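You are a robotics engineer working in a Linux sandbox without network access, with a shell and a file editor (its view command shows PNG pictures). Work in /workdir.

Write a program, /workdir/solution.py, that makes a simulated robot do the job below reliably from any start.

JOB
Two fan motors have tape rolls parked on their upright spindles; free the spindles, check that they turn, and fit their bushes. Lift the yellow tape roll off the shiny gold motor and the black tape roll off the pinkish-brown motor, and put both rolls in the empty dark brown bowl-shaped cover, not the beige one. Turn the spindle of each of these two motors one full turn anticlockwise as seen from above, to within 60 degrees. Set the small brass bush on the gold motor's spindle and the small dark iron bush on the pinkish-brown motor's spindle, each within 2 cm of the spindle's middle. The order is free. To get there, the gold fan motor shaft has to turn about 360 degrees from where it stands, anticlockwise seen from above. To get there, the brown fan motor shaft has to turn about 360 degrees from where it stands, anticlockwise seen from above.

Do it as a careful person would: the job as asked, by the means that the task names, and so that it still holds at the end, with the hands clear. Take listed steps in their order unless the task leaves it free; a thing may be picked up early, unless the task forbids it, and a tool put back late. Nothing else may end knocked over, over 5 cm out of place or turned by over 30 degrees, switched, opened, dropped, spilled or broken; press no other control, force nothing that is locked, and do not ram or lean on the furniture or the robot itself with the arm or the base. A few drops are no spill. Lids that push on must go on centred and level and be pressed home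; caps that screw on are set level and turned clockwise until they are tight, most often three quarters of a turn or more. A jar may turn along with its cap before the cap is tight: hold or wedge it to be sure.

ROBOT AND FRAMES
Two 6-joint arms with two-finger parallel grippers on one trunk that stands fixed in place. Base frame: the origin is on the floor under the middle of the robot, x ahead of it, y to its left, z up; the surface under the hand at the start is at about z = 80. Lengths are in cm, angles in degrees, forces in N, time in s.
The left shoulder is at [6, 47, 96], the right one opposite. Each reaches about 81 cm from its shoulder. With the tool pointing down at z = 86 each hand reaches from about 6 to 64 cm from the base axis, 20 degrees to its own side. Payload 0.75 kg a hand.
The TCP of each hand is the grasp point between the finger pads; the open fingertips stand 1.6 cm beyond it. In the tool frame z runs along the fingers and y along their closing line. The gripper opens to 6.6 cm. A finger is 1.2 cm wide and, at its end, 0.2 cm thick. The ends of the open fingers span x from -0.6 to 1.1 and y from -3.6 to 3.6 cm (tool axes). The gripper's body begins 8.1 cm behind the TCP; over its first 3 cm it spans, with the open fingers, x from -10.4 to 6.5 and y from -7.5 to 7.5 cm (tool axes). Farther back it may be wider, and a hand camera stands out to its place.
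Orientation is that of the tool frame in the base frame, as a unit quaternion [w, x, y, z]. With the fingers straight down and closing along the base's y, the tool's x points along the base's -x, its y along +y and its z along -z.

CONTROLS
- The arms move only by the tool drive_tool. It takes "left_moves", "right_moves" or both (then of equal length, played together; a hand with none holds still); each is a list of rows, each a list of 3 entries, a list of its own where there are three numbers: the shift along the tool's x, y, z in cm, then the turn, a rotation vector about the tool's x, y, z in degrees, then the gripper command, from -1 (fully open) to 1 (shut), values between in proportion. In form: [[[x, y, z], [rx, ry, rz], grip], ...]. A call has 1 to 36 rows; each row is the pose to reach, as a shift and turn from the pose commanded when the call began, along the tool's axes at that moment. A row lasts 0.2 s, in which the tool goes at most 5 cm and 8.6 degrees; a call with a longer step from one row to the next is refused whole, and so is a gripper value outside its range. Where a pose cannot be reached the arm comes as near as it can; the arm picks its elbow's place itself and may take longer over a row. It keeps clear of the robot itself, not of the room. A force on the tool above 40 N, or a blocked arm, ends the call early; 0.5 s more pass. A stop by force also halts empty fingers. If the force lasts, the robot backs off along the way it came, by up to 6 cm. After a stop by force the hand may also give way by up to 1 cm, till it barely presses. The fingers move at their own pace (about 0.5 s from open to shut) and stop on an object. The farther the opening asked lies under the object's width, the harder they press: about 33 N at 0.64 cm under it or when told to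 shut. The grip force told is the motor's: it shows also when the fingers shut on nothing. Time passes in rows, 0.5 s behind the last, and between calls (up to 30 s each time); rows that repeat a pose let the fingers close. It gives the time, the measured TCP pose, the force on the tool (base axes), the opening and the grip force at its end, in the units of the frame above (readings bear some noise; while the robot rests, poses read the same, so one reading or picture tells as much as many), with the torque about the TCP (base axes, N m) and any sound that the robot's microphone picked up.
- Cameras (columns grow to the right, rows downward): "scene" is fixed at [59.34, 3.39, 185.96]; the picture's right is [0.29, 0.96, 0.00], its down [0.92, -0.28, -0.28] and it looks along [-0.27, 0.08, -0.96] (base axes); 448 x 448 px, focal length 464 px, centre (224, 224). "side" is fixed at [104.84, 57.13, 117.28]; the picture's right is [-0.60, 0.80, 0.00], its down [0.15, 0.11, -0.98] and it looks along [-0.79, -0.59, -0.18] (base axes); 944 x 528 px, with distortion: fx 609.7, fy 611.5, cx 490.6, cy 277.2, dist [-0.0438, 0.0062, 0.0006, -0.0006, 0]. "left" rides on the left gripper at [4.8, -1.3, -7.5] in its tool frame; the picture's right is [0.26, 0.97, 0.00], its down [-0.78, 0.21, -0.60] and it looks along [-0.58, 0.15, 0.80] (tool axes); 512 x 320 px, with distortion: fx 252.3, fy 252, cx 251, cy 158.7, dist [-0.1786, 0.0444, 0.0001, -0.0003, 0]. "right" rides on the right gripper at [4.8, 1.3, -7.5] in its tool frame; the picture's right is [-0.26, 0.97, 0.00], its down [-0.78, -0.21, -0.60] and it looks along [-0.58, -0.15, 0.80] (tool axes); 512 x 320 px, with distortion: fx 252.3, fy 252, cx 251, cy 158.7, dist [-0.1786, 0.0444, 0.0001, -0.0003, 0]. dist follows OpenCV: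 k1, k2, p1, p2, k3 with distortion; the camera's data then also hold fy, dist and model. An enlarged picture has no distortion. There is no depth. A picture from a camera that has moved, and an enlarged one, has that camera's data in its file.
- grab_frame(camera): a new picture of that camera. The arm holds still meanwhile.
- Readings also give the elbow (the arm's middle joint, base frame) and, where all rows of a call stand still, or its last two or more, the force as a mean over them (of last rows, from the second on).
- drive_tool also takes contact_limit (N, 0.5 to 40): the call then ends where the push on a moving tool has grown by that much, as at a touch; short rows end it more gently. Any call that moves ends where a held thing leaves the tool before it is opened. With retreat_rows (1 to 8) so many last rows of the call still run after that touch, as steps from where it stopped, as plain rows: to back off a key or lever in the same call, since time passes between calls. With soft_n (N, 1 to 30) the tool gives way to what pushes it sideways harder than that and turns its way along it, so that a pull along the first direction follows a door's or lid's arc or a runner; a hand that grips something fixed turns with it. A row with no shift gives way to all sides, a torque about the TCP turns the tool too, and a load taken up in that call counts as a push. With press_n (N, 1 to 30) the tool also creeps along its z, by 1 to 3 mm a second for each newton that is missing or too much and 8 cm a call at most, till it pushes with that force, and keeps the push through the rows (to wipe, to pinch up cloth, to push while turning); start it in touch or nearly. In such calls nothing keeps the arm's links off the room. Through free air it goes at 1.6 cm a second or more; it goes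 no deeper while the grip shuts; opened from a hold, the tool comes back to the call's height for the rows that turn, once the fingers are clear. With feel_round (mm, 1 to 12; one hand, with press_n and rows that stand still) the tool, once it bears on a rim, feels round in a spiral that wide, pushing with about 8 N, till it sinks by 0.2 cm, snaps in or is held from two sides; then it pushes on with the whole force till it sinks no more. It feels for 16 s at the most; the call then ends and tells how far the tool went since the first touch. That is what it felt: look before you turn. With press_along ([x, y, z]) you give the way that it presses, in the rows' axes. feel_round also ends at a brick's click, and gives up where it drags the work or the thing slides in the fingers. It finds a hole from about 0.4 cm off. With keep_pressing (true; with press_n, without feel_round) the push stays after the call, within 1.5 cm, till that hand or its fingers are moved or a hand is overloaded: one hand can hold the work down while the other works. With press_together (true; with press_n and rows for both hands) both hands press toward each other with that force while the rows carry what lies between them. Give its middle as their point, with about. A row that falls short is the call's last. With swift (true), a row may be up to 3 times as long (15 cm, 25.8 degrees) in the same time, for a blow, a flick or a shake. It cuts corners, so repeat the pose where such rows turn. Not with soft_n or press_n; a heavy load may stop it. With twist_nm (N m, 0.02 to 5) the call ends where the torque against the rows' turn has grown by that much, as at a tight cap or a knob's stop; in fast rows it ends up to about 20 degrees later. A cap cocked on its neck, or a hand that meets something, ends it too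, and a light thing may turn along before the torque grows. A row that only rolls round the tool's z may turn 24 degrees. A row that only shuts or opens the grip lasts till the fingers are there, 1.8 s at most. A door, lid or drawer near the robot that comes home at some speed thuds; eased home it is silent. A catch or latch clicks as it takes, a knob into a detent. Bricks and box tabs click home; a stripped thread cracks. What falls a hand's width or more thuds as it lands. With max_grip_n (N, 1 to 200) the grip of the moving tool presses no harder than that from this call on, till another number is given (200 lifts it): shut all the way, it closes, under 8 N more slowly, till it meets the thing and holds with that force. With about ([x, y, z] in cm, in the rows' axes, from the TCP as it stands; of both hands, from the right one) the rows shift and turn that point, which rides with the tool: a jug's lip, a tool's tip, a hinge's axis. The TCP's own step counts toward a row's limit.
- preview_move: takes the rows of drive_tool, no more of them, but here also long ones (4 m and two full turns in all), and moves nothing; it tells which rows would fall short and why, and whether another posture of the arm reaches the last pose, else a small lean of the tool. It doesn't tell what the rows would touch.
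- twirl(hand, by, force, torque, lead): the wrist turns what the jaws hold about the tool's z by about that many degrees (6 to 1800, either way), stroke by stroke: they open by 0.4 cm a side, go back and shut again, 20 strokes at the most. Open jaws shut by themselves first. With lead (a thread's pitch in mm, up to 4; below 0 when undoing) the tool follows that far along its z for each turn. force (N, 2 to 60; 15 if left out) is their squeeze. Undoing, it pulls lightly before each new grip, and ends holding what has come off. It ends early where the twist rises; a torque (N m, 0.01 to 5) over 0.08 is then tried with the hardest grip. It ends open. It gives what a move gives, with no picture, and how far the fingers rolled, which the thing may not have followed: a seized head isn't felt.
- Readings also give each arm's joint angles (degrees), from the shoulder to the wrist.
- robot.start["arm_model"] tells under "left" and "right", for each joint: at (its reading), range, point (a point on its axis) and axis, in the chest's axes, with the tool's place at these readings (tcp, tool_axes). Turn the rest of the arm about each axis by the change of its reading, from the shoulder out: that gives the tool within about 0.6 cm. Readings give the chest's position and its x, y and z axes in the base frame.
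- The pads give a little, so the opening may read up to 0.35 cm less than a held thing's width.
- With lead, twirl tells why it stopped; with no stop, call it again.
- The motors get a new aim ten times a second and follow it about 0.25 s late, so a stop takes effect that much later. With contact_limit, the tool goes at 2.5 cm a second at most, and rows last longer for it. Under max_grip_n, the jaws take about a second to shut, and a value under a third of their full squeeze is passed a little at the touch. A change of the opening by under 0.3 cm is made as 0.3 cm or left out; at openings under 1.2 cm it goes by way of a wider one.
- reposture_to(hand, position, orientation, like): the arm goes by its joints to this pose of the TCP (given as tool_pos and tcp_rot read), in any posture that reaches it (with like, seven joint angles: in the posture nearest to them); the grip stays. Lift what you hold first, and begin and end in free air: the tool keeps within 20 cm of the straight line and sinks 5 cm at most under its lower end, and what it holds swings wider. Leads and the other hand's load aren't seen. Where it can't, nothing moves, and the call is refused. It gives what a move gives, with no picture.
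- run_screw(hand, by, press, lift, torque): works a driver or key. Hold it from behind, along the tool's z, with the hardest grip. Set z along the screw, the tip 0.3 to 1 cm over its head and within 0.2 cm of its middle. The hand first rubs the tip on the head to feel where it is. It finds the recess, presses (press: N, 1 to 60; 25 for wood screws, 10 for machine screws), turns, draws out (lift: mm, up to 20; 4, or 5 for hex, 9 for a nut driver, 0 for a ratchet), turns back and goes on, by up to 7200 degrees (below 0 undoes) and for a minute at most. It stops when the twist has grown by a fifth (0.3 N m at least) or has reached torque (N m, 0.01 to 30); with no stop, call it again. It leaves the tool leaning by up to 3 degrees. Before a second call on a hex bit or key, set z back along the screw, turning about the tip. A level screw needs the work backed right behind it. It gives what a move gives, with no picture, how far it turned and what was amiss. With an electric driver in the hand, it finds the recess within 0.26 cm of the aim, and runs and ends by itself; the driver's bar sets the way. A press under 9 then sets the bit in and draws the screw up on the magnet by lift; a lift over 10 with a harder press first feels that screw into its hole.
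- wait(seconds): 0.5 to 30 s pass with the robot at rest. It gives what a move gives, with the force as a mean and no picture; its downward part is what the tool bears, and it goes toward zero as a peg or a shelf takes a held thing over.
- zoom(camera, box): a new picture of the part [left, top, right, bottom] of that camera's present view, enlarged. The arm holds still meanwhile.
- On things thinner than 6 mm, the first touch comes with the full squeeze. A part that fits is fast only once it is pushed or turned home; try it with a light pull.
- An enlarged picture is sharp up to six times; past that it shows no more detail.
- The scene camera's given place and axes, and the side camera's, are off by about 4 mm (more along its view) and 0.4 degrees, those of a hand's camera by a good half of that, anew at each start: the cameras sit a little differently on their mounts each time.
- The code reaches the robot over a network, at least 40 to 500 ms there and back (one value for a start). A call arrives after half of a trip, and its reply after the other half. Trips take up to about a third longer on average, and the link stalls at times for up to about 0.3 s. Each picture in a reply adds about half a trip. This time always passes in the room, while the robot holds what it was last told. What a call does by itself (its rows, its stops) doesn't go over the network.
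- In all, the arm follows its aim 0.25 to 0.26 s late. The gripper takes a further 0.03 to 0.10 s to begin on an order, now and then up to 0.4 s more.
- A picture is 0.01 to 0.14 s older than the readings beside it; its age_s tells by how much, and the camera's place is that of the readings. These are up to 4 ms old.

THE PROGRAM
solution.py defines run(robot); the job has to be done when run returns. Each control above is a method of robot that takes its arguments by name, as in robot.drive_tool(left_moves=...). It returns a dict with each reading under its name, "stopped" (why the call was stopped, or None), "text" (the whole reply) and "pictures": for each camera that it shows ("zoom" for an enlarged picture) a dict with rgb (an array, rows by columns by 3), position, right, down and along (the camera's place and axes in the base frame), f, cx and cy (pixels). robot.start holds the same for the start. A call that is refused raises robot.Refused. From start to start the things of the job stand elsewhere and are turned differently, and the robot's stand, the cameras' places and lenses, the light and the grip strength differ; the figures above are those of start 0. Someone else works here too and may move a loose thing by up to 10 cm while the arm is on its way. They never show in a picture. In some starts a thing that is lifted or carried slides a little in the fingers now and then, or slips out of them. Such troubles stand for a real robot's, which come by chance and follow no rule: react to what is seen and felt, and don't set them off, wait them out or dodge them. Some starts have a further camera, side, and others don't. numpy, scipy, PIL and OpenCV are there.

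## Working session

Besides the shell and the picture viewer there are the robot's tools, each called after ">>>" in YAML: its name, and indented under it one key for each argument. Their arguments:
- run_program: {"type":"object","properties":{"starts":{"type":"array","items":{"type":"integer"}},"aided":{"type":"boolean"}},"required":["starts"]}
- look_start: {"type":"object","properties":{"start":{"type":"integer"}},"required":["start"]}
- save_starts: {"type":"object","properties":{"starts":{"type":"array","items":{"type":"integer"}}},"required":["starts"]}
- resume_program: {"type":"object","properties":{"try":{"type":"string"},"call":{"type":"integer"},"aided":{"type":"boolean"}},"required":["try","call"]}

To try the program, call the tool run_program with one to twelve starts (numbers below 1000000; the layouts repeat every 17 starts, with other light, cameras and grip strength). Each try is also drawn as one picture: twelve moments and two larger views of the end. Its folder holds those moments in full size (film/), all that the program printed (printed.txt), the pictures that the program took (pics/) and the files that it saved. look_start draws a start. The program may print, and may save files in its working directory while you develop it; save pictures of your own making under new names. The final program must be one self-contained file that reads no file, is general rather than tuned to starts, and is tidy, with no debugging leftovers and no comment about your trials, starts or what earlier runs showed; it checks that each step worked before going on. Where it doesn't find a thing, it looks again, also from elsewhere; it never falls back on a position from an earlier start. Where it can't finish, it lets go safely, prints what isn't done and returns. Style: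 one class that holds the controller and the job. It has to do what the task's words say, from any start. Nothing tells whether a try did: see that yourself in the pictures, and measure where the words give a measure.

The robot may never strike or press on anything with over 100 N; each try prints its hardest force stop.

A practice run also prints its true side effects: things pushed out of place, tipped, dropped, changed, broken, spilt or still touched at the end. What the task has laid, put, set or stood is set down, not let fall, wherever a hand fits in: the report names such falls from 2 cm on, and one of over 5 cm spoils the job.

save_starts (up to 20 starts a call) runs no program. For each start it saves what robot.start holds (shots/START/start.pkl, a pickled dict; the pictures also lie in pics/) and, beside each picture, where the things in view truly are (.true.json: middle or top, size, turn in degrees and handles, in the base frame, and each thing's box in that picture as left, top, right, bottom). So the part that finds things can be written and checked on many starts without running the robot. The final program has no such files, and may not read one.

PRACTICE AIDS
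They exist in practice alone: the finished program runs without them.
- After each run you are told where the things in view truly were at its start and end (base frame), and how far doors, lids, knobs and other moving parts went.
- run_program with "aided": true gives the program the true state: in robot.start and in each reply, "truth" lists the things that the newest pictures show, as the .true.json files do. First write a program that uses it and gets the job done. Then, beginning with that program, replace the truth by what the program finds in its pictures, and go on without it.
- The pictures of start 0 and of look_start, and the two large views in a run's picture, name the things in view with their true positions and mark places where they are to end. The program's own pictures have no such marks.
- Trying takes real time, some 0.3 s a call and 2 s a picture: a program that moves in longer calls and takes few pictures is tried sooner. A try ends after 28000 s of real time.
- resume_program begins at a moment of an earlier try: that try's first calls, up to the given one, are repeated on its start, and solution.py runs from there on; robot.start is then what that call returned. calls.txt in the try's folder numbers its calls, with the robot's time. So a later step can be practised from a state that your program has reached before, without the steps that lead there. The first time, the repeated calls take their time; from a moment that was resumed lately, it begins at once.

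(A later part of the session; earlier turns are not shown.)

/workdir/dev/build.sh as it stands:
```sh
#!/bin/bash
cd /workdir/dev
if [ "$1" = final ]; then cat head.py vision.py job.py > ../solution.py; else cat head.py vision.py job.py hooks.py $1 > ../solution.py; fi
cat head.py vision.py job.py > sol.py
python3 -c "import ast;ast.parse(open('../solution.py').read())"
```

```bash
cd /workdir && sed -n 421,900p dev/job.py
```

```text
            found.append(self.recognise(close, name, grid[i, j], shape["radius"], 0.55))
        return max(filter(None, found), key=merit, default=None)

    def ground(self, places):
        """The height of what is known to lie under places, spindles apart."""
        top = np.full(places.shape[:-1], BENCH)
        for name in {"cover", "gold motor", "brown motor"} & set(self.where):
            centre = self.where[name]["centre"]
            r = np.linalg.norm((places - centre)[..., :2], axis=-1)
            for r0, r1, z in SHAPES[name]["bulk"]:
                top = np.where((r0 == 0) & (1 < r1) & (r < r1), np.maximum(top, centre[2] + z), top)
        return top

    def locate(self, name):
        """Where a thing is, roughly: as last seen, else by the fixed camera, else by the hands'."""
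        if name not in self.where:
            for hand in self.SIDES:
                self.park(hand)
            pose = self.search(name) if name in self.lifted else None
            pose = pose or self.survey(name)
            self.where[name] = self.need(pose, name)
            self.bench_edge = min(self.bench_edge, pose["centre"][0] - SHAPES[name]["radius"])
        return self.where[name]["centre"]

    def spot(self, pic, name, guess, span, tilt=4.0, shape=None, slack=0.4):
        """The pose of a thing in a hand picture, within span of a guess, or None."""
        shape = shape or SHAPES[name]
        starts = [guess["centre"]]
        if span:
            starts += [c for c, _ in candidates(pic, shape, guess["centre"], span, 3)]
        poses = [fit(pic, shape, c, guess["axis"], slack, tilt) for c in starts]
        poses = [p for p in poses if p and p["match"] > 0.42 and p["in_view"] > 0.2 and looks_like(name, pic, p, 1.0)]
        best = max(poses, key=lambda p: p["match"] - 0.08 * np.linalg.norm((p["centre"] - guess["centre"])[:2]), default=None)
        if best:
            self.note("spot", name, best["centre"], np.degrees(best["axis"][:2]), best["match"], best["in_view"], colour_of(pic, shape, best), pic["grey"])
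        return best

    def need(self, pose, name):
        if pose is None:
            self.where.pop(name, None)
            raise RuntimeError(f"the {name} is not where it was looked for")
        return pose

    def spindle_shape(self, motor, load=None):
        shape = dict(SHAPES[motor])
        shape["marks"] = [(0.44, shape["height"]), (0.7, shape["height"])]
        if load:
            shape["solid"] = shape["solid"] + SHAPES[load]["solid"]
        return shape

    def view_motor(self, hand):
        """Looks at this hand's whole motor, whose upright axis also shows how far the tool is
        tilted from its reading. Gives the motor's pose and the picture."""
        motor, roll, _ = self.SIDES[hand]
        shape = self.spindle_shape(motor, None if roll in self.lifted else roll)
        pose = {"centre": self.locate(motor), "axis": UP}
        heading = self.heading(hand, pose["centre"])
        self.hover(hand, pose["centre"] - 7 * level(heading) + 9 * UP)
        self.calibrate(hand)
        for _ in range(3):
            pic = self.picture(hand)
            pose = self.need(self.spot(pic, motor, dict(pose, axis=UP), 4, shape=shape), motor)
            if angle_between(pose["axis"], UP) < 0.7:
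                break
            self.tilt_error[hand] += Rotation.from_euler("z", -heading, degrees=True).apply(np.cross(pose["axis"], UP))
        self.spindle[hand] = pose
        return pose, pic

    def view_spindle(self, hand, guess, span=1.2, tilt=1.5, load=None):
        """Looks closely at the spindle under the hand, and at what the hand holds."""
        motor = self.SIDES[hand][0]
        pic = self.picture(hand, guess["centre"] + (0.55 * SHAPES[motor]["height"] + 0.3) * UP, 8.5)
        held = self.held[hand] and self.in_hand(hand, pic)
        pose = self.spot(pic, motor, guess, span, tilt, self.spindle_shape(motor, load))
        self.spindle[hand] = self.need(pose, motor)
        return pose, held, pic

    def in_hand(self, hand, pic):
        """Measures the held thing in the tool frame and hides it in the picture."""
        self.check_hold(hand)
        held = self.held[hand]
        pos, rot = pic["tool"]
        guess = {"centre": pos + rot @ held["centre"], "axis": rot @ held["axis"]}
        pose = self.spot(pic, held["name"], guess, 0, tilt=6, slack=0.6)
        if pose:
            held["centre"], held["axis"] = rot.T @ (pose["centre"] - pos), rot.T @ pose["axis"]
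            self.note("in hand", held["centre"], np.degrees(held["axis"][:2]))
        shape, shown = SHAPES[held["name"]], pose or guess
        hide(pic, body(shape, shown))
        return shown

    # ---- handling

    def strain(self, hand, name, tip, axes):
        """How badly a pose suits the hand: for want of reach, or of room among the known things."""
        opening = SHAPES[name]["opening"]
        pts = np.vstack([finger(side, opening)[::3] for side in (-1, 1)] + [GRIPPER_BODY]) - TIP
        wanted = np.clip(-0.5 * pts[:, 2], 0.2, 1.5)
        pts = tip + pts @ axes.T
        gaps = [pts[:, 2] - BENCH + 0.3, np.maximum(pts[:, 0] - STAND_FRONT, pts[:, 2] - STAND_TOP)]
        for other, pose in self.where.items():
            r = np.linalg.norm((pts - pose["centre"])[:, :2], axis=1)
            gaps += [np.maximum(np.maximum(r - r1, r0 - r), pts[:, 2] - pose["centre"][2] - top)
                     for r0, r1, top in SHAPES[other]["bulk"] if other != name]
        far = self.stretch(hand, tip + 2 * UP, axes) - EASY_REACH
        return 4 * np.maximum(wanted - gaps, 0).max(1).sum() + max(far, 0) + 10 * max(far - 3, 0)

    def grip_point(self, name, pose, axes):
        """Where the fingertips go to hold a thing as deep as what it lies on allows."""
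        shape, up = SHAPES[name], support(pose)
        waist = pose["centre"] + 0.6 * shape["height"] * pose["axis"]
        room = ((waist - body(shape, pose)) @ up).max() - 0.3 - 0.5 * abs(axes[:, 0] @ up)
        return waist + axes[:, 2] * min(room / -(axes[:, 2] @ up), 0.8)

    def best_grip(self, hand, name, pose, leans):
        """The heading and lean that suit the hand best for taking a thing, with their cost. An
        upright thing is taken at one of the leans, a fallen one so that it can be turned upright."""
        out, up, axis = self.heading(hand, pose["centre"]), support(pose), pose["axis"]
        swings = range(-90, 91, 15)
        if abs(axis[2]) <= 0.8:
            along = (np.degrees(np.arctan2(axis[1], axis[0])) - out + 90) % 180 - 90
            swings = [s for s in (along - 180, along, along + 180) if abs(s) < 115]
        choices = []
        for swing in swings:
            for lean in leans if axis[2] > 0.8 else TURNING_LEANS:
                axes = attitude(out + swing, lean, up)
                needed = lean_of(axes.T @ axis)
                left = max(needed - TURNING_LEANS[-1], TURNING_LEANS[0] - needed, 0)
                cost = self.strain(hand, name, self.grip_point(name, pose, axes), axes)
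                choices.append((cost + abs(swing) / 60 + abs(lean) / 15 + left / 5, out + swing, lean))
        self.note("grip", hand, np.array(min(choices)) - [0, out, 0])
        return min(choices)

    def pick(self, hand, name, pose, heading, lean, clear):
        """Grips a thing across its outside and lifts it by clear; gives the pose it had."""
        shape, upright = SHAPES[name], pose["axis"][2] > 0.98
        for _ in range(3):
            axes = attitude(heading, lean, support(pose))
            self.move(hand, self.grip_point(name, pose, axes) + (clear - 0.3) * support(pose), axes, within=0.3)
            pic = self.picture(hand, middle_of(shape, pose), 2 * shape["radius"] + 2.5)
            seen = self.spot(pic, name, pose, 1.5, tilt=2) if upright else self.spot(pic, name, pose, 0, tilt=6, slack=1.0)
            last, pose = pose, self.need(seen, name)
            if np.linalg.norm(pose["centre"] - last["centre"]) < 0.8 and angle_between(pose["axis"], last["axis"]) < 2.5:
                break
        up = support(pose)
        axes = attitude(heading, lean, up)
        axes = turn_between(axes[:, 1], unit(axes[:, 1] - (axes[:, 1] @ pose["axis"]) * pose["axis"])) @ axes
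        tip = self.grip_point(name, pose, axes)
        self.jaws(hand, shape["opening"])
        self.move(hand, tip + (((body(shape, pose) - tip) @ up).max() + 0.5) * up, axes, within=0.2, pace=1.5)
        self.move(hand, tip, axes, within=0.3, pace=0.5, touching=True)
        tip, axes = self.tip(hand), self.axes(hand)
        self.jaws(hand, 0)
        self.note("gripped", name, self.opening(hand))
        if not 1.2 * shape["radius"] < self.opening(hand) < 2 * shape["radius"] + 0.3:
            self.jaws(hand, shape["opening"])
            self.need(None, name)
        self.held[hand] = {"name": name, "centre": axes.T @ (pose["centre"] - tip) * [1, 0, 1] + TIP, "axis": axes.T @ pose["axis"]}
        self.where.pop(name, None)
        self.lifted.add(name)
        self.move(hand, self.tip(hand) + clear * UP, axes, pace=1.0)
        return pose

    def fetch(self, hand, name, leans):
        """Picks a loose thing up from where it lies."""
        shape, rough = SHAPES[name], self.where[name]
        place = middle_of(shape, rough) - 0.5 * shape["height"] * UP
        self.hover(hand, place - 3 * level(self.heading(hand, place)) + 12 * UP)
        pic = self.picture(hand, place, 10 + 2 * shape["radius"])
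        if name in self.lifted:
            pose = self.recognise(pic, name, place, 3)
        else:
            pose = self.spot(pic, name, rough, 3.5, tilt=2)
        self.need(pose, name)
        shift = place + 0.5 * shape["height"] * UP - middle_of(shape, pose)
        _, heading, lean = self.best_grip(hand, name, dict(pose, centre=pose["centre"] + np.clip(shift, -1, 1) * [1, 1, 0]), leans)
        self.move(hand, middle_of(shape, pose) + 7 * UP, attitude(heading, lean, support(pose)))
        self.jaws(hand, shape["opening"])
        self.pick(hand, name, pose, heading, lean, 3.0 if pose["axis"][2] > 0.8 else 2 * shape["radius"] + 1)
        self.in_hand(hand, self.picture(hand, self.tip(hand), 2 * shape["radius"] + 2.5))

    def set_down(self, hand, taker):
        """Puts the held thing, as near upright as the hand can turn it, on a clear part of the
        bench that the taker's hand reaches."""
        held = self.held[hand]
        name, shape = held["name"], SHAPES[held["name"]]
        ends = sorted(self.where[motor]["centre"][1] for motor, _, _ in self.SIDES.values() if motor in self.where)
        spots = np.array([[x, y, BENCH] for x in self.bench_edge + np.arange(6, 28, 3) for y in np.arange(ends[0] - 9, ends[-1] - 8, 3)])
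        room = np.min([np.linalg.norm((spots - pose["centre"])[:, :2], axis=1) - SHAPES[other]["radius"]
                       for other, pose in self.where.items()], 0) - shape["radius"]
        needed, choices = lean_of(held["axis"]), []
        for spot, free in zip(spots, room):
            out = self.heading(hand, spot)
            if free < 1.5 or np.linalg.norm((spot - self.shoulder[taker])[:2]) > EASY_REACH + 10:
                continue
            for lean in sorted(TURNING_LEANS, key=lambda lean: abs(lean - needed))[:7:2]:
                for swing in range(-90, 91, 30):
                    cost = self.strain(hand, name, spot + UP, attitude(out + swing, lean)) + abs(lean - needed) / 5
                    cost += abs(swing) / 60 + max(6 - free, 0) / 2 + np.linalg.norm(spot - self.tip(hand)) / 15
                    choices.append((cost, tuple(spot), out + swing, lean))
        cost, spot, heading, lean = min(choices, default=(np.inf, None, None, None))
        if cost > 15 + abs(needed) / 5:
            raise RuntimeError(f"there is no room to put the {name} down")
        self.note("set down", name, cost, np.array(spot), heading - self.heading(hand, np.array(spot)), lean, needed)
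        axes = attitude(heading, lean)
        pose = {"centre": axes @ (held["centre"] - TIP), "axis": axes @ held["axis"]}
        lowest = min(body(shape, pose)[:, 2].min(), -0.7 * abs(axes[2, 0]))
        tip = spot - middle_of(shape, pose) * [1, 1, 0] + (0.15 - lowest) * UP
        here = self.tip(hand)
        height = self.ground(np.linspace(here, tip, 20)).max() + 2 * shape["radius"] + 4
        self.move(hand, np.r_[here[:2], max(here[2], height)], within=1.5)
        self.move(hand, np.r_[tip[:2], height], attitude(self.heading(hand, tip), max(lean, 0)), within=1.5)
        self.move(hand, tip + 3 * UP, axes)
        self.move(hand, tip, axes, within=0.4, pace=0.6, touching=True)
        self.release(hand, 6)
        self.where[name] = {"centre": np.array(spot), "axis": UP}

    def take(self, hand, name, least_lean):
        """Gets a loose thing into the hand, upright and well gripped. A fallen thing is set
        upright first, and one that is out of reach is brought nearer by the other hand."""
        shape, leans = SHAPES[name], range(least_lean, MOST_LEAN + 1, 2)
        other = next(h for h in self.SIDES if h != hand)
        for _ in range(5):
            self.locate(name)
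            own = self.best_grip(hand, name, self.where[name], leans)[0]
            if own > 14 and self.best_grip(other, name, self.where[name], range(0, MOST_LEAN + 1, 4))[0] < own - 6:
                self.park(hand)
                if other not in self.spindle:
                    self.view_motor(other)
                self.fetch(other, name, range(0, MOST_LEAN + 1, 4))
                self.set_down(other, hand)
                self.park(other)
                continue
            self.fetch(hand, name, leans)
            held = self.held[hand]
            waist = held["centre"] + 0.6 * shape["height"] * held["axis"] - TIP
            if least_lean - 8 < lean_of(held["axis"]) < MOST_LEAN + 6 and abs(waist[0]) < 0.6 and waist[2] < 0.15:
                return
            self.set_down(hand, hand)
        raise RuntimeError(f"the {name} cannot be gripped well")

    def carrying(self, hand, centre, axis, heading):
        """The hand pose that puts the held thing at centre along axis."""
        held = self.held[hand]
        axes = attitude(heading, lean_of(held["axis"]), axis)
        axes = turn_between(axes @ held["axis"], axis) @ axes
        return centre + axes @ (TIP - held["centre"]), axes

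    def release(self, hand, rise):
        self.held[hand] = None
        self.jaws(hand, self.opening(hand) + 1.0)
        self.move(hand, self.tip(hand) + rise * UP, pace=1.5)

    # ---- the job

    def lift_roll(self, hand, least_lean):
        motor, roll, _ = self.SIDES[hand]
        pose, pic = self.view_motor(hand)
        pose = self.need(self.spot(pic, roll, pose, 1.5, tilt=0.5), roll)
        lean = max(least_lean, self.lean_for(hand, pose["centre"] + 4 * UP))
        pose = self.pick(hand, roll, pose, self.heading(hand, pose["centre"]), lean, SHAPES[motor]["height"] + 1.0)
        self.offset[hand] = pose["centre"] - self.locate(motor)

    def in_cover(self, roll, pose, cover):
        offset = middle_of(SHAPES[roll], pose) - cover
        return np.linalg.norm(offset[:2]) < 4.5 and offset[2] < SHAPES["cover"]["height"]

    def stow_roll(self, hand):
        """Lays the roll in the cover, each roll on its own side."""
        roll = self.SIDES[hand][1]
        cover = self.locate("cover")
        if self.cover_side is None:
            self.cover_side = self.heading("right", cover)
        side = self.cover_side + (180 if hand == "left" else 0)
        towards = self.heading(hand, cover)
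        towards += (side - towards + 90) % 180 - 90
        offset = (3.0 if hand == "left" else 2.3) * level(side)
        lean = self.lean_for(hand, cover + offset + 7 * UP)
        if not self.held[hand] and roll not in self.lifted:
            self.lift_roll(hand, lean)
        elif not self.held[hand]:
            self.locate(roll)
            if roll in self.laid and self.in_cover(roll, self.where[roll], cover):
                return
            self.laid.discard(roll)
            self.take(hand, roll, lean)
        self.travel(hand, *self.carrying(hand, cover + self.offset[hand] - 5.5 * level(towards) + 7 * UP, UP, towards), BENCH + 9)
        pic = self.picture(hand)
        self.in_hand(hand, pic)
        cover = {"centre": cover + self.offset[hand], "axis": UP}
        cover = self.need(self.spot(pic, "cover", cover, 0, tilt=1.2, slack=1.2), "cover")
        self.move(hand, *self.carrying(hand, cover["centre"] + 0.7 * offset + 5.8 * UP, cover["axis"], towards), within=0.4)
        pic = self.picture(hand)
        self.in_hand(hand, pic)
        cover = self.need(self.spot(pic, "cover", cover, 0, tilt=1.2, slack=0.8), "cover")
        centre, axis = cover["centre"], cover["axis"]
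        self.laid.add(roll)
        offset = turn_between(UP, axis) @ offset
        self.move(hand, *self.carrying(hand, centre + 0.9 * offset + 5.2 * axis, axis, towards), within=0.3, pace=1.0)
        path = [self.carrying(hand, centre + share * offset + height * axis, axis, towards)
                for share, height in ((0.92, 4.8), (0.96, 4.2), (1, 3.6), (1, 3.0), (1, 2.4), (1, 2.0), (1, 1.8))]
        self.follow(hand, path, touching=True)
        self.note("placed", self.tip(hand) - path[-1][0], self.now[f"{hand}_contact_force"])
        self.release(hand, 5)
        self.jaws(hand, FULL_OPENING)
        self.move(hand, centre + offset - 4 * level(towards) + 10 * UP, within=1.5)
        pose = self.recognise(self.picture(hand), roll, centre + offset + UP, 3)
        if not (pose and self.in_cover(roll, pose, centre)):
            raise RuntimeError(f"the {roll} is not seen in the cover")
        self.where[roll] = pose

    def turn_spindle(self, hand):
        motor = self.SIDES[hand][0]
        top = SHAPES[motor]["height"]
        pose, _ = self.view_motor(hand)
        heading = self.heading(hand, pose["centre"])
        lean = self.lean_for(hand, pose["centre"] + (top + 1) * UP, 45)
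        self.move(hand, pose["centre"] + (top + 1.5) * pose["axis"], attitude(heading, lean, pose["axis"]), within=0.3)
        self.jaws(hand, 4.0)
        pose = self.view_spindle(hand, pose)[0]
        axis, hold = pose["axis"], pose["centre"] + (top - 1.2) * pose["axis"]
        self.move(hand, hold, attitude(heading, lean, axis), within=0.2, pace=1.0)
        while self.turned[hand] < 345:
            stroke = min(92, 362 - self.turned[hand])
            self.move(hand, hold, attitude(heading - stroke / 2, lean, axis), within=0.12)
            self.jaws(hand, 0)
            self.note("spindle", self.opening(hand), self.now[f"{hand}_contact_force"])
            if not 1.0 < self.opening(hand) < 1.9:
                raise RuntimeError(f"the fingers missed the {motor}'s spindle")
            tip, before = self.tip(hand), self.axes(hand)
            try:
                self.follow(hand, [(tip, Rotation.from_rotvec(a * axis, degrees=True).as_matrix() @ before)
                                   for a in np.linspace(0, stroke, 19)[1:]], touching=True)
            finally:
                self.turned[hand] += Rotation.from_matrix(self.axes(hand) @ before.T).as_rotvec(degrees=True) @ axis
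                self.note("turned", self.turned[hand], self.opening(hand), self.now[f"{hand}_contact_force"], self.tip(hand) - tip)
                self.jaws(hand, 4.0)
        self.move(hand, hold + 3 * axis, attitude(heading, lean, axis), pace=1.5)
        self.view_spindle(hand, pose)

    def bush_offset(self, hand, span=0.0):
        """How far the held bush's foot is from the spindle's top: outwards, to the left and up."""
        spindle, bush, _ = self.view_spindle(hand, self.spindle[hand], span, 1.0 if span else 0.3)
        axis, top = spindle["axis"], SHAPES[self.SIDES[hand][0]]["height"]
        left = unit(np.cross(axis, level(self.heading(hand, spindle["centre"]))))
        offset = np.array([np.cross(left, axis), left, axis]) @ (bush["centre"] - spindle["centre"] - top * axis)
        self.note("offset", offset, np.degrees(np.array([np.cross(left, axis), left]) @ bush["axis"]))
        return offset

    def over_spindle(self, hand, out, up, tilt):
        """The hand pose that holds the bush's foot so far out from the spindle's top and above it,
        with its near edge dipped by tilt."""
        spindle = self.spindle[hand]
        top, heading = SHAPES[self.SIDES[hand][0]]["height"], self.heading(hand, spindle["centre"])
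        axis = Rotation.from_rotvec(-tilt * level(heading + 90), degrees=True).apply(spindle["axis"])
        return self.carrying(hand, spindle["centre"] + top * spindle["axis"] + out * level(heading) + up * UP, axis, heading)

    def thread(self, hand):
        """Hooks the tilted bush over the spindle's near edge, slides it home and rights it.
        Tells whether the spindle has entered."""
        self.move(hand, *self.over_spindle(hand, -HOOK, 0.6, HOOK_TILT), within=0.35, pace=0.8)
        for _ in range(4):
            out, aside, up = self.bush_offset(hand)
            if abs(aside) < 0.05:
                break
            self.swivel(hand, -aside)
        tip, axes = self.tip(hand), self.axes(hand)
        foot = tip + axes @ (self.held[hand]["centre"] - TIP)
        heading = self.heading(hand, tip)
        stages = [(out + t * (-HOOK - out), up + t * (-0.3 - up), 0) for t in np.linspace(0, 1, 5)[1:]]
        stages += [(HOOK * (2 * t - 1), -0.3 - 0.15 * t, 0) for t in np.linspace(0, 1, 7)[1:]]
        stages += [(HOOK * (1 - t), -0.45 - 0.5 * t, HOOK_TILT * t) for t in np.linspace(0, 1, 8)[1:]]
        path = []
        for along, height, righted in stages:
            turn = Rotation.from_rotvec(righted * level(heading + 90), degrees=True).as_matrix()
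            path.append((foot + (along - out) * level(heading) + (height - up) * UP + turn @ (tip - foot), turn @ axes))
        self.follow(hand, path, touching=True, planar=True)
        after = self.bush_offset(hand)
        self.note("THREAD", np.array([out, aside, up]), "->", after, self.now[f"{hand}_contact_force"])
        return after[2] < -0.3 and np.hypot(*after[:2]) < 0.2

    def seated(self, hand):
        """Looks whether the bush sits at the foot of its spindle."""
        motor, _, bush = self.SIDES[hand]
        place = self.spindle[hand]["centre"]
        self.hover(hand, place - level(self.heading(hand, place)) + (SHAPES[motor]["height"] + 2.5) * UP)
        spindle, _, pic = self.view_spindle(hand, self.spindle[hand], 0.8, 1.0, bush)
        pose = self.spot(pic, bush, spindle, 0, tilt=1)
        self.note("SEAT", pose and pose["centre"] - spindle["centre"], pose and pose["match"])
        return pose is not None and np.linalg.norm(pose["centre"] - spindle["centre"]) < 0.5

    def fit_bush(self, hand):
        motor, _, bush = self.SIDES[hand]
        top = SHAPES[motor]["height"]
        if hand not in self.spindle:
            self.view_motor(hand)
        if not self.held[hand]:
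            if bush in self.lifted and self.seated(hand):
                return
            self.take(hand, bush, self.lean_for(hand, self.spindle[hand]["centre"] + (top + 1) * UP))
        self.travel(hand, *self.over_spindle(hand, -0.6, 1.4, HOOK_TILT), self.spindle[hand]["centre"][2] + top + 1.4)
        self.bush_offset(hand, 0.8)
        for _ in range(5):
            if self.thread(hand):
                break
            self.move(hand, *self.over_spindle(hand, -0.4, 1.0, 0.5 * HOOK_TILT), within=0.5, pace=0.8)
            self.bush_offset(hand)
        else:
            raise RuntimeError(f"the {bush} does not go on to the spindle")
        self.follow(hand, self.line(hand, *self.over_spindle(hand, 0, 0.1 - top, 0), pace=0.6), touching=True)
        self.release(hand, top + 1)
        if not self.seated(hand):
            raise RuntimeError(f"the {bush} is not seated")

    def attempt(self, step, hand):
        """Tries a step till it works, looking afresh after each trouble."""
        for _ in range(5):
            try:
                step(hand)
                return True
            except (RuntimeError, self.robot.Refused) as trouble:
                print(f"{trouble}; trying again")
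                self.note("TROUBLE", trouble)
                try:
                    for h in self.SIDES:
                        if not self.held[h]:
                            self.jaws(h, max(self.opening(h), 4.0))
                        self.park(h)
                except RuntimeError as trouble:
                    self.note("TROUBLE", trouble)
        for h in self.SIDES:
            if self.held[h]:
                self.set_down(h, h)
        return False

    def run(self):
        for hand in self.SIDES:
            self.park(hand)
        for name in ("gold motor", "brown motor", "cover", "brass bush", "iron bush"):
            self.locate(name)
        for hand in self.SIDES:
            for step in (self.stow_roll, self.turn_spindle, self.fit_bush):
                if step != self.turn_spindle:
                    self.park(hand)
                    self.before = self.picture("scene")
                if not self.attempt(step, hand):
                    print("not done:", step.__name__, hand)
            self.park(hand)


def run(robot):
    SpindleJob(robot).run()
```

```bash
cd /workdir && dev/build.sh && cp dev/job.py dev/job_v4.py
```

```text
(no output)
```

>>> run_program:
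  starts: [4,9,10,11]
  aided: true

```text
start 4: the program ran to its end; ended at 366 s after 218 calls; force stops 0; side effects: none; picture: runs/015_start4/film.png
truly, at the start (base frame, cm): yellow tape roll middle [53.5, 30.2, 87.3], turned -90.0 degrees; cover top [37.0, 9.0, 80.4], turned -90.0 degrees; insulating tape roll middle [48.0, -12.0, 89.3], turned -90.0 degrees; gold fan motor shaft middle [53.5, 30.2, 87.9], turned to 0.0 degrees (shut 0.0, open 360.0); brown fan motor shaft middle [48.0, -12.0, 89.5], turned to 0.0 degrees (shut 0.0, open 360.0); brass shaft bush middle [23.2, 9.7, 80.7], turned -156.0 degrees; gold fan motor middle [53.5, 30.2, 83.3], turned -70.0 degrees; iron shaft bush middle [29.1, -1.9, 80.7], turned -67.0 degrees; brown fan motor middle [48.0, -12.0, 84.2], turned -90.0 degrees; scorched motor cover middle [37.0, 9.0, 82.2], turned -90.0 degrees; yellow screwdriver middle [33.5, 27.3, 81.2], turned 85.0 degrees; teal nose pliers middle [35.0, 36.5, 80.8], turned -5.0 degrees; teal nose pliers handle middle [33.3, 38.8, 81.6], turned to 1.0 degrees (shut 0.0, open 34.0); red nose pliers middle [35.5, 39.5, 80.5], turned -15.0 degrees; red nose pliers handle middle [34.6, 41.9, 80.5], turned to 2.0 degrees (shut 0.0, open 34.0); threading wire middle [59.3, 17.9, 80.5], turned -90.0 degrees
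truly, at the end (base frame, cm): yellow tape roll middle [35.5, 6.4, 82.0], turned 179.0 degrees; cover top [37.0, 9.0, 80.4], turned -90.0 degrees; insulating tape roll middle [37.6, 11.1, 82.4], turned -68.0 degrees; gold fan motor shaft middle [53.6, 30.2, 87.9], turned to 358.1 degrees (shut 0.0, open 360.0); brown fan motor shaft middle [48.0, -12.0, 89.5], turned to 370.5 degrees (shut 0.0, open 360.0); brass shaft bush middle [53.5, 30.2, 87.1], turned -112.0 degrees; gold fan motor middle [53.6, 30.2, 83.3], turned -70.0 degrees; iron shaft bush middle [48.0, -11.9, 89.1], turned -91.0 degrees; brown fan motor middle [48.0, -12.0, 84.2], turned -90.0 degrees; bottle cap middle [34.7, 64.7, 109.3], turned -30.0 degrees; water bottle middle [34.7, 64.7, 94.9], turned -30.0 degrees; pink combination pliers middle [32.8, 50.6, 80.7], turned -19.0 degrees; pink combination pliers handle middle [31.7, 53.9, 80.7], turned to 5.0 degrees (shut 0.0, open 34.0); slate fan motor shaft middle [51.8, 50.5, 92.0], turned to 0.0 degrees (shut 0.0, open 360.0); teal nose pliers handle middle [33.3, 38.8, 81.6], turned to 1.0 degrees (shut 0.0, open 34.0); red nose pliers handle middle [34.6, 41.9, 80.5], turned to 2.0 degrees (shut 0.0, open 34.0)
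truly, parts that move: gold fan motor shaft turns from 0 (shut) to 360 (open) degrees: 0 at the start, 0 to 369.8 on the way, 358.1 at the end; brown fan motor shaft turns from 0 (shut) to 360 (open) degrees: 0 at the start, 0 to 370.5 on the way, 370.5 at the end; teal nose pliers handle turns from 0 (shut) to 34 (open) degrees: 1 at the start, 1 to 1 on the way, 1 at the end; red nose pliers handle turns from 0 (shut) to 34 (open) degrees: 2 at the start, 2 to 2 on the way, 2 at the end; pink combination pliers handle turns from 0 (shut) to 34 (open) degrees: 5 at the start, 5 to 5 on the way, 5 at the end; slate fan motor shaft turns from 0 (shut) to 360 (open) degrees: 0 at the start, 0 to 0 on the way, 0 at the end; tool drawer slides from 0 (shut) to 300 (open) mm: 0 at the start, 0 to 0 on the way, 0 at the end; capacitor drawer slides from 0 (shut) to 300 (open) mm: 0 at the start, 0 to 0 on the way, 0 at the end
the brass bush is not where it was looked for; trying again

start 9: the program crashed; ended at 10 s after 18 calls; force stops 0; side effects: none; picture: runs/015_start9/film.png
truly, at the start (base frame, cm): yellow tape roll middle [58.5, 30.2, 87.3], turned -90.0 degrees; cover top [41.4, 7.7, 80.4], turned -164.0 degrees; insulating tape roll middle [53.0, -12.0, 89.3], turned -90.0 degrees; gold fan motor shaft middle [58.5, 30.2, 87.9], turned to 0.0 degrees (shut 0.0, open 360.0); brown fan motor shaft middle [53.0, -12.0, 89.5], turned to 0.0 degrees (shut 0.0, open 360.0); brass shaft bush middle [37.5, 20.2, 80.7], turned 82.0 degrees; gold fan motor middle [58.5, 30.2, 83.3], turned -70.0 degrees; iron shaft bush middle [30.9, -8.5, 80.7], turned 123.0 degrees; brown fan motor middle [53.0, -12.0, 84.2], turned -90.0 degrees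; bottle cap middle [39.7, 64.7, 109.3], turned -30.0 degrees; water bottle middle [39.7, 64.7, 94.9], turned -30.0 degrees; worn ball bearing middle [36.0, 73.5, 80.5], turned 0.0 degrees; worn ball bearing middle [35.0, 80.5, 80.5], turned 30.0 degrees; scorched motor cover middle [41.4, 7.7, 82.2], turned -164.0 degrees; worn ball bearing middle [40.0, 76.5, 80.5], turned -60.0 degrees; pink combination pliers handle middle [36.7, 53.9, 80.7], turned to 5.0 degrees (shut 0.0, open 34.0)
truly, at the end (base frame, cm): yellow tape roll middle [58.5, 30.2, 87.3], turned -90.0 degrees; cover top [41.4, 7.7, 80.4], turned -164.0 degrees; insulating tape roll middle [53.0, -12.0, 89.3], turned -90.0 degrees; gold fan motor shaft middle [58.5, 30.2, 87.9], turned to 0.0 degrees (shut 0.0, open 360.0); brown fan motor shaft middle [53.0, -12.0, 89.5], turned to 0.0 degrees (shut 0.0, open 360.0); brass shaft bush middle [37.5, 20.2, 80.7], turned 82.0 degrees; gold fan motor middle [58.5, 30.2, 83.3], turned -70.0 degrees; iron shaft bush middle [30.9, -8.5, 80.7], turned 123.0 degrees; brown fan motor middle [53.0, -12.0, 84.2], turned -90.0 degrees; bottle cap middle [39.7, 64.7, 109.3], turned -30.0 degrees; water bottle middle [39.7, 64.7, 94.9], turned -30.0 degrees; pink combination pliers middle [37.8, 50.6, 80.7], turned -19.0 degrees; pink combination pliers handle middle [36.7, 53.9, 80.7], turned to 5.0 degrees (shut 0.0, open 34.0); teal nose pliers handle middle [38.3, 38.8, 81.6], turned to 1.0 degrees (shut 0.0, open 34.0); red nose pliers handle middle [39.6, 41.9, 80.5], turned to 2.0 degrees (shut 0.0, open 34.0); red nose pliers middle [40.5, 39.5, 80.5], turned -15.0 degrees
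truly, parts that move: gold fan motor shaft turns from 0 (shut) to 360 (open) degrees: 0 at the start, 0 to 0 on the way, 0 at the end; brown fan motor shaft turns from 0 (shut) to 360 (open) degrees: 0 at the start, 0 to 0 on the way, 0 at the end; pink combination pliers handle turns from 0 (shut) to 34 (open) degrees: 5 at the start, 5 to 5 on the way, 5 at the end; teal nose pliers handle turns from 0 (shut) to 34 (open) degrees: 1 at the start, 1 to 1 on the way, 1 at the end; red nose pliers handle turns from 0 (shut) to 34 (open) degrees: 2 at the start, 2 to 2 on the way, 2 at the end
Traceback (most recent call last):
  File "solution.py", line 1222, in run
    try: job.run()
         ~~~~~~~^^
  File "solution.py", line 1172, in run
    self.locate(name)
    ~~~~~~~~~~~^^^^^^
  File "solution.py", line 753, in locate
    self.where[name] = self.need(pose, name)
                       ~~~~~~~~~^^^^^^^^^^^^
  File "solution.py", line 773, in need
    raise RuntimeError(f"the {name} is not where it was looked for")
RuntimeError: the iron bush is not where it was looked for

start 10: the program ran to its end; ended at 343 s after 254 calls; force stops 0; side effects: none; picture: runs/015_start10/film.png
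truly, at the start (base frame, cm): yellow tape roll middle [58.5, 30.2, 87.3], turned -90.0 degrees; cover top [42.0, 9.0, 80.4], turned -90.0 degrees; insulating tape roll middle [53.0, -12.0, 89.3], turned -90.0 degrees; gold fan motor shaft middle [58.5, 30.2, 87.9], turned to 0.0 degrees (shut 0.0, open 360.0); brown fan motor shaft middle [53.0, -12.0, 89.5], turned to 0.0 degrees (shut 0.0, open 360.0); brass shaft bush middle [38.6, 21.0, 80.7], turned -104.0 degrees; gold fan motor middle [58.5, 30.2, 83.3], turned -70.0 degrees; iron shaft bush middle [29.2, 1.9, 80.7], turned -61.0 degrees; brown fan motor middle [53.0, -12.0, 84.2], turned -90.0 degrees; bottle cap middle [39.7, 64.7, 109.3], turned -30.0 degrees; water bottle middle [39.7, 64.7, 94.9], turned -30.0 degrees; worn ball bearing middle [36.0, 73.5, 80.5], turned 0.0 degrees; worn ball bearing middle [35.0, 80.5, 80.5], turned 30.0 degrees; worn ball bearing middle [40.0, 76.5, 80.5], turned -60.0 degrees; pink combination pliers handle middle [36.7, 53.9, 80.7], turned to 5.0 degrees (shut 0.0, open 34.0); short steel wire middle [31.2, 87.0, 80.2], turned -90.0 degrees
truly, at the end (base frame, cm): yellow tape roll middle [40.3, 6.7, 82.0], turned 167.0 degrees; cover top [42.0, 9.0, 80.4], turned -90.0 degrees; insulating tape roll middle [43.3, 10.7, 82.3], turned -70.0 degrees; gold fan motor shaft middle [58.5, 30.2, 87.9], turned to 374.8 degrees (shut 0.0, open 360.0); brown fan motor shaft middle [52.9, -12.1, 89.5], turned to 363.3 degrees (shut 0.0, open 360.0); brass shaft bush middle [58.5, 30.2, 87.1], turned -82.0 degrees; gold fan motor middle [58.5, 30.2, 83.3], turned -70.0 degrees; iron shaft bush middle [53.0, -12.1, 89.1], turned -77.0 degrees; brown fan motor middle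 [52.9, -12.1, 84.2], turned -90.0 degrees; bottle cap middle [39.7, 64.7, 109.3], turned -30.0 degrees; water bottle middle [39.7, 64.7, 94.9], turned -30.0 degrees; pink combination pliers middle [37.8, 50.6, 80.7], turned -19.0 degrees; pink combination pliers handle middle [36.7, 53.9, 80.7], turned to 5.0 degrees (shut 0.0, open 34.0); teal nose pliers handle middle [38.3, 38.8, 81.6], turned to 1.0 degrees (shut 0.0, open 34.0); red nose pliers handle middle [39.6, 41.9, 80.5], turned to 2.0 degrees (shut 0.0, open 34.0); red nose pliers middle [40.5, 39.5, 80.5], turned -15.0 degrees
truly, parts that move: gold fan motor shaft turns from 0 (shut) to 360 (open) degrees: 0 at the start, 0 to 374.8 on the way, 374.8 at the end; brown fan motor shaft turns from 0 (shut) to 360 (open) degrees: 0 at the start, 0 to 367.6 on the way, 363.3 at the end; pink combination pliers handle turns from 0 (shut) to 34 (open) degrees: 5 at the start, 5 to 5 on the way, 5 at the end; teal nose pliers handle turns from 0 (shut) to 34 (open) degrees: 1 at the start, 1 to 1 on the way, 1 at the end; red nose pliers handle turns from 0 (shut) to 34 (open) degrees: 2 at the start, 2 to 2 on the way, 2 at the end; slate fan motor shaft turns from 0 (shut) to 360 (open) degrees: 0 at the start, 0 to 0 on the way, 0 at the end; capacitor drawer slides from 0 (shut) to 300 (open) mm: 0 at the start, 0 to 0 on the way, 0 at the end
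the brass bush is not where it was looked for; trying again

start 11: the program ran to its end; ended at 328 s after 220 calls; force stops 0; side effects: none; picture: runs/015_start11/film.png
truly, at the start (base frame, cm): yellow tape roll middle [53.5, 30.2, 87.3], turned -90.0 degrees; cover top [37.0, 9.0, 80.4], turned -90.0 degrees; insulating tape roll middle [48.0, -12.0, 89.3], turned -90.0 degrees; gold fan motor shaft middle [53.5, 30.2, 87.9], turned to 0.0 degrees (shut 0.0, open 360.0); brown fan motor shaft middle [48.0, -12.0, 89.5], turned to 0.0 degrees (shut 0.0, open 360.0); brass shaft bush middle [26.3, 12.3, 80.7], turned 15.0 degrees; gold fan motor middle [53.5, 30.2, 83.3], turned -70.0 degrees; iron shaft bush middle [23.8, -15.6, 80.7], turned -87.0 degrees; brown fan motor middle [48.0, -12.0, 84.2], turned -90.0 degrees; scorched motor cover middle [37.0, 9.0, 82.2], turned -90.0 degrees; yellow screwdriver middle [33.5, 27.3, 81.2], turned 85.0 degrees; teal nose pliers middle [35.0, 36.5, 80.8], turned -5.0 degrees; teal nose pliers handle middle [33.3, 38.8, 81.6], turned to 1.0 degrees (shut 0.0, open 34.0); red nose pliers middle [35.5, 39.5, 80.5], turned -15.0 degrees; red nose pliers handle middle [34.6, 41.9, 80.5], turned to 2.0 degrees (shut 0.0, open 34.0); threading wire middle [59.3, 17.9, 80.5], turned -90.0 degrees
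truly, at the end (base frame, cm): yellow tape roll middle [35.4, 6.5, 82.0], turned 175.0 degrees; cover top [37.0, 9.0, 80.4], turned -90.0 degrees; insulating tape roll middle [38.1, 10.8, 82.3], turned -65.0 degrees; gold fan motor shaft middle [53.4, 30.2, 87.9], turned to 367.6 degrees (shut 0.0, open 360.0); brown fan motor shaft middle [48.0, -12.0, 89.5], turned to 370.1 degrees (shut 0.0, open 360.0); brass shaft bush middle [53.4, 30.2, 87.1], turned 26.0 degrees; gold fan motor middle [53.4, 30.2, 83.3], turned -70.0 degrees; iron shaft bush middle [48.0, -12.0, 89.1], turned -91.0 degrees; brown fan motor middle [48.0, -12.0, 84.2], turned -90.0 degrees; bottle cap middle [34.7, 64.7, 109.3], turned -30.0 degrees; water bottle middle [34.7, 64.7, 94.9], turned -30.0 degrees; pink combination pliers middle [32.8, 50.6, 80.7], turned -19.0 degrees; pink combination pliers handle middle [31.7, 53.9, 80.7], turned to 5.0 degrees (shut 0.0, open 34.0); slate fan motor shaft middle [51.8, 50.5, 92.0], turned to 0.0 degrees (shut 0.0, open 360.0); teal nose pliers handle middle [33.3, 38.8, 81.6], turned to 1.0 degrees (shut 0.0, open 34.0); red nose pliers handle middle [34.6, 41.9, 80.5], turned to 2.0 degrees (shut 0.0, open 34.0)
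truly, parts that move: gold fan motor shaft turns from 0 (shut) to 360 (open) degrees: 0 at the start, 0 to 367.7 on the way, 367.6 at the end; brown fan motor shaft turns from 0 (shut) to 360 (open) degrees: 0 at the start, 0 to 370.1 on the way, 370.1 at the end; teal nose pliers handle turns from 0 (shut) to 34 (open) degrees: 1 at the start, 1 to 1 on the way, 1 at the end; red nose pliers handle turns from 0 (shut) to 34 (open) degrees: 2 at the start, 2 to 2 on the way, 2 at the end; pink combination pliers handle turns from 0 (shut) to 34 (open) degrees: 5 at the start, 5 to 5 on the way, 5 at the end; slate fan motor shaft turns from 0 (shut) to 360 (open) degrees: 0 at the start, 0 to 0 on the way, 0 at the end; tool drawer slides from 0 (shut) to 300 (open) mm: 0 at the start, 0 to 0 on the way, 0 at the end; capacitor drawer slides from 0 (shut) to 300 (open) mm: 0 at the start, 0 to 0 on the way, 0 at the end
```

```bash
cd /workdir && cat runs/015_start9/notes.txt; ls runs/015_start9/pics; for s in 4 10 11; do echo == $s; grep -E "TROUB|THREAD|SEAT|placed|spot cover|recog|grip " runs/015_start$s/notes.txt; done; cat dev/mz.py dev/fv.py
```

```text
[6 7s] survey gold motor [59.40 29.80 86.40] 0.76 [187 159 123] 87.00
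[8 7s] survey brown motor [53.70 -12.50 88.40] 0.72 [119 93.79 86.08] 87.00
[10 7s] survey cover [42.22 7.36 80.00] 0.72 [123 102 93.09] 87.00
[12 7s] survey brass bush [38.46 19.95 80.00] 0.63 [187 165 116] 87.00
000_left.json
000_left.png
000_right.json
000_right.png
000_scene.json
000_scene.png
000_side.json
000_side.png
006_scene.json
006_scene.png
007_zoom.json
007_zoom.png
008_scene.json
008_scene.png
009_zoom.json
009_zoom.png
010_scene.json
010_scene.png
011_zoom.json
011_zoom.png
012_scene.json
012_scene.png
013_zoom.json
013_zoom.png
014_scene.json
014_scene.png
015_zoom.json
015_zoom.png
016_zoom.json
016_zoom.png
017_zoom.json
017_zoom.png
018_zoom.json
018_zoom.png
019_zoom.json
019_zoom.png
== 4
[33 44s] spot cover [36.72 9.60 80.20] [0.58 0.70] 0.69 0.36 [123 95.67 86.11] 71.00
[35 46s] spot cover [37.09 9.60 80.08] [0.42 1.57] 0.75 0.40 [124 101 93.16] 75.00
[38 51s] placed [0.00 -0.01 0.06] [4.4, -3.5, 5.3]
[43 57s] recognise yellow roll [35.31 7.21 82.32] [-0.23 -0.34 0.91] 0.78 232 [195 188 81.34] 72.00
[77 132s] grip left [0.50 30.00 0.00]
[81 140s] grip left [0.50 30.00 0.00]
[85 146s] TROUBLE the brass bush is not where it was looked for
[92 156s] grip left [0.00 0.00 0.00]
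[96 165s] grip left [0.00 0.00 0.00]
[118 197s] THREAD [-0.44 -0.01 0.38] -> [-0.02 0.02 -1.10] [-21.4, 8.2, -4.4]
[124 205s] SEAT [0.01 0.02 0.02] 0.57
[145 236s] spot cover [37.34 8.27 79.99] [0.02 -0.97] 0.70 0.33 [145 119 101] 68.00
[147 238s] spot cover [37.05 8.43 79.91] [0.37 -1.75] 0.76 0.35 [185 157 131] 65.00
[149 243s] placed [-0.17 0.10 0.02] [2.4, 5.4, 5.2]
[153 247s] recognise black roll [37.76 10.37 82.34] [-0.04 -0.05 -1.00] 0.88 114 [77.86 71.12 69.75] 85.00
[190 322s] grip right [0.27 0.00 4.00]
[194 329s] grip right [0.27 0.00 4.00]
[210 353s] THREAD [-0.62 0.01 0.42] -> [0.01 -0.02 -1.11] [-22.0, -18.1, -4.6]
[216 360s] SEAT [0.02 0.04 -0.04] 0.65
== 10
[38 34s] spot cover [42.08 9.27 79.74] [0.64 0.43] 0.64 0.38 [135 104 90.20] 75.00
[40 36s] spot cover [42.36 9.15 79.55] [0.57 0.64] 0.70 0.43 [117 91.49 78.97] 62.00
[42 39s] placed [-0.11 0.01 -0.07] [2.1, -3.2, 4.9]
[47 44s] recognise yellow roll [40.55 6.99 81.71] [-0.26 -0.35 0.90] 0.70 221 [184 177 75.60] 70.00
[84 112s] grip left [0.40 0.00 6.00]
[88 118s] grip left [0.40 0.00 6.00]
[92 122s] TROUBLE the brass bush is not where it was looked for
[99 129s] grip left [0.40 0.00 6.00]
[103 136s] grip left [0.40 0.00 6.00]
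[122 158s] THREAD [-0.50 0.03 0.35] -> [-0.01 -0.02 -1.00] [-22.5, 8.3, -2.4]
[128 164s] SEAT [-0.01 -0.01 0.12] 0.56
[154 194s] spot cover [41.90 9.33 80.16] [-1.70 0.55] 0.59 0.32 [171 142 121] 80.00
[157 197s] spot cover [41.57 9.31 80.18] [-0.39 -1.14] 0.66 0.41 [226 198 166] 87.00
[159 200s] placed [0.32 -0.20 -0.11] [-2.2, -5.0, 4.0]
[163 205s] recognise black roll [42.91 10.76 82.68] [0.10 0.08 0.99] 0.56 244 [90.99 81.73 78.86] 104.00
[201 275s] grip right [1.07 0.00 16.00]
[205 281s] grip right [1.07 0.00 16.00]
[222 303s] grip right [1.07 0.00 16.00]
[225 306s] recognise iron bush [33.93 -4.31 80.37] [0.08 -0.05 1.00] 0.47 297 [82.76 74.81 65.39] 95.00
[225 306s] grip right [1.07 0.00 16.00]
[246 331s] THREAD [-0.38 -0.03 0.46] -> [0.08 -0.05 -0.71] [-16.1, -10.9, -1.5]
[252 338s] SEAT [0.09 0.07 -0.13] 0.54
== 11
[32 38s] spot cover [36.58 8.21 80.20] [0.07 0.58] 0.58 0.28 [162 122 110] 97.00
[34 40s] spot cover [36.51 8.25 80.33] [-0.30 1.46] 0.76 0.45 [123 96.50 86.63] 76.00
[37 44s] placed [0.05 -0.09 0.03] [2.3, -3.0, 5.7]
[42 49s] recognise yellow roll [35.05 5.90 82.58] [-0.24 -0.36 0.90] 0.76 225 [215 203 88.88] 84.00
[84 126s] grip left [0.50 30.00 0.00]
[88 133s] grip left [0.50 30.00 0.00]
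[114 166s] THREAD [-0.31 -0.02 0.82] -> [-0.01 0.03 -0.67] [-17.3, 5.7, -2.7]
[120 174s] SEAT [0.04 -0.02 0.06] 0.61
[144 206s] spot cover [36.99 9.72 79.75] [-1.82 -0.25] 0.62 0.28 [152 131 112] 75.00
[146 208s] spot cover [36.93 9.45 79.83] [0.20 -1.66] 0.77 0.35 [146 129 108] 71.00
[150 213s] placed [-0.08 -0.06 0.17] [2.9, 5.5, 5.0]
[154 217s] recognise black roll [37.87 11.21 82.14] [0.09 0.09 0.99] 0.72 248 [71.36 69.23 71.93] 94.00
[189 285s] grip right [0.65 -15.00 6.00]
[193 291s] grip right [0.65 -15.00 6.00]
[212 316s] THREAD [0.03 -0.01 0.60] -> [0.02 0.01 -0.79] [-13.5, -12.8, -2.6]
[218 323s] SEAT [0.03 0.04 -0.05] 0.65
import sys,glob,cv2,numpy as np
out=sys.argv[1]; cols=int(sys.argv[2]); W=int(sys.argv[3]); fs=sys.argv[4:]
ims=[]
for f in fs:
    im=cv2.imread(f); h,w=im.shape[:2]
    im=cv2.resize(im,(W,int(round(h*W/w))),interpolation=cv2.INTER_AREA if W<w else cv2.INTER_CUBIC)
    cv2.putText(im,'/'.join(f.split('/')[1::2])[-34:],(3,14),0,0.45,(0,255,0),1)
    ims.append(im)
H=max(i.shape[0] for i in ims)
ims=[np.pad(i,((0,H-i.shape[0]),(0,0),(0,0))) for i in ims]
while len(ims)%cols: ims.append(np.zeros_like(ims[0]))
cv2.imwrite(out,np.vstack([np.hstack(ims[i:i+cols]) for i in range(0,len(ims),cols)]))
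"""fv.py out cols W run:n ... : logged pictures with their fits drawn"""
import sys,pickle,cv2,numpy as np
sys.path.insert(0,'/workdir/dev');import sol,glob
out,cols,W=sys.argv[1],int(sys.argv[2]),int(sys.argv[3]);ims=[];C={}
for a in sys.argv[4:]:
    r,ns=a.split(':');r=glob.glob('/workdir/runs/'+r+'*')[0] if '_' not in r else '/workdir/runs/'+r
    if r not in C: C[r]=pickle.load(open(r+'/log.pkl','rb'))
    for n in map(int,ns.split(',')):
        p=[e for e in C[r] if e['kind']=='pic' and e['n']<=n][-1];n=p['n'];p=p['pic'];k=W/p['rgb'].shape[1]
        im=cv2.resize(p['rgb'][:,:,::-1],None,fx=k,fy=k,interpolation=cv2.INTER_CUBIC);best={}
        for e in C[r]:
            if e['kind']=='fit' and e['n']==n and e['result']:
                key=e['shape']['radius']
                if key not in best or e['result']['match']>best[key]['result']['match']: best[key]=e
        for i,e in enumerate(best.values()):
            f=e['result'];uv=sol.project(p,sol.outline(e['shape'],f['centre'],f['axis'],p['position'])[0])*k;col=[(0,255,0),(0,255,255),(255,255,0)][i%3]
            for u in uv[np.isfinite(uv).all(1)]: cv2.circle(im,(int(u[0]),int(u[1])),1,col,-1)
            cv2.putText(im,'r%.1f m%.2f v%.2f'%(e['shape']['radius'],f['match'],f['in_view']),(3,32+16*i),0,.5,col)
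        cv2.putText(im,'%s %d'%(r.split('/')[-1],n),(3,14),0,.5,(0,255,0));ims.append(im)
H=max(i.shape[0] for i in ims);ims=[np.pad(i,((0,H-i.shape[0]),(0,W-i.shape[1]),(0,0))) for i in ims]
while len(ims)%cols: ims.append(np.zeros_like(ims[0]))
cv2.imwrite(out,np.vstack([np.hstack(ims[i:i+cols]) for i in range(0,len(ims),cols)]))
```

```bash
cd /workdir && python3 dev/mz.py /tmp/a.png 3 448 runs/015_start9/pics/01[4-9]*.png; sed -n 1,400p runs/015_start10/notes.txt | awk -F'[[ ]' '$2>=198 && $2<=250'
```

```text
[201 275s] grip right [1.07 0.00 16.00]
[205 281s] spot iron bush [29.04 2.07 79.91] [1.11 -0.56] 0.48 1.00 [75.43 68.44 60.44] 95.00
[205 281s] grip right [1.07 0.00 16.00]
[209 286s] spot iron bush [28.94 2.22 80.12] [0.70 0.62] 0.68 1.00 [72.59 62.51 56.95] 95.00
[214 292s] gripped iron bush 2.44
[216 294s] spot iron bush [29.22 2.79 82.88] [1.27 -2.34] 0.62 0.73 [67.89 59.00 53.15] 95.00
[216 294s] in hand [-0.34 -0.04 2.13] [-13.13 -1.88]
[216 294s] set down iron bush 0.85 [34.01 -4.10 80.00] 0.00 12 13.26
[222 303s] grip right [1.07 0.00 16.00]
[225 306s] recognise iron bush [33.93 -4.31 80.37] [0.08 -0.05 1.00] 0.47 297 [82.76 74.81 65.39] 95.00
[225 306s] grip right [1.07 0.00 16.00]
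[229 312s] spot iron bush [33.87 -4.27 80.07] [1.04 0.49] 0.66 1.00 [74.93 65.09 57.47] 95.00
[231 313s] spot iron bush [33.83 -4.26 80.12] [0.72 0.41] 0.68 1.00 [69.32 61.96 53.57] 95.00
[234 317s] gripped iron bush 2.40
[236 319s] spot iron bush [34.10 -4.16 83.06] [-0.40 0.94] 0.75 0.73 [67.87 58.64 52.83] 95.00
[236 319s] in hand [0.22 -0.03 2.10] [-15.01 0.91]
[239 323s] spot iron bush [52.08 -12.39 91.54] [-6.81 -6.35] 0.69 0.73 [77.88 71.54 63.54] 95.00
[239 323s] in hand [0.22 -0.02 2.12] [-14.79 0.49]
[239 323s] spot brown motor [52.78 -11.97 88.60] [-0.31 -0.58] 0.53 0.41 [171 145 143] 95.00
[239 323s] offset [-0.78 0.10 0.96] [-8.67 -0.72]
[241 324s] spot iron bush [52.57 -12.26 91.19] [-8.31 -6.37] 0.70 0.73 [85.56 77.93 69.25] 95.00
[241 324s] in hand [0.21 -0.02 2.13] [-14.79 0.39]
[241 324s] spot brown motor [52.77 -11.94 88.63] [-0.31 -0.66] 0.55 0.43 [184 157 155] 95.00
[241 324s] offset [-0.33 -0.12 0.56] [-9.83 0.22]
[244 327s] spot iron bush [52.47 -12.22 91.07] [-8.25 -5.98] 0.70 0.72 [80.71 74.09 65.80] 95.00
[244 327s] in hand [0.21 -0.03 2.12] [-14.96 0.63]
[244 327s] spot brown motor [52.77 -11.94 88.61] [-0.36 -0.65] 0.56 0.42 [178 152 151] 95.00
[244 327s] offset [-0.38 -0.03 0.46] [-9.52 0.46]
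[246 331s] spot iron bush [52.89 -11.94 89.88] [-0.27 -0.02] 0.58 0.70 [88.94 82.97 73.54] 95.00
[246 331s] in hand [0.17 -0.03 2.12] [-15.67 0.63]
[246 331s] spot brown motor [52.80 -11.94 88.59] [-0.44 -0.51] 0.59 0.34 [197 170 167] 95.00
[246 331s] offset [0.08 -0.05 -0.71] [0.43 0.29]
[246 331s] THREAD [-0.38 -0.03 0.46] -> [0.08 -0.05 -0.71] [-16.1, -10.9, -1.5]
```

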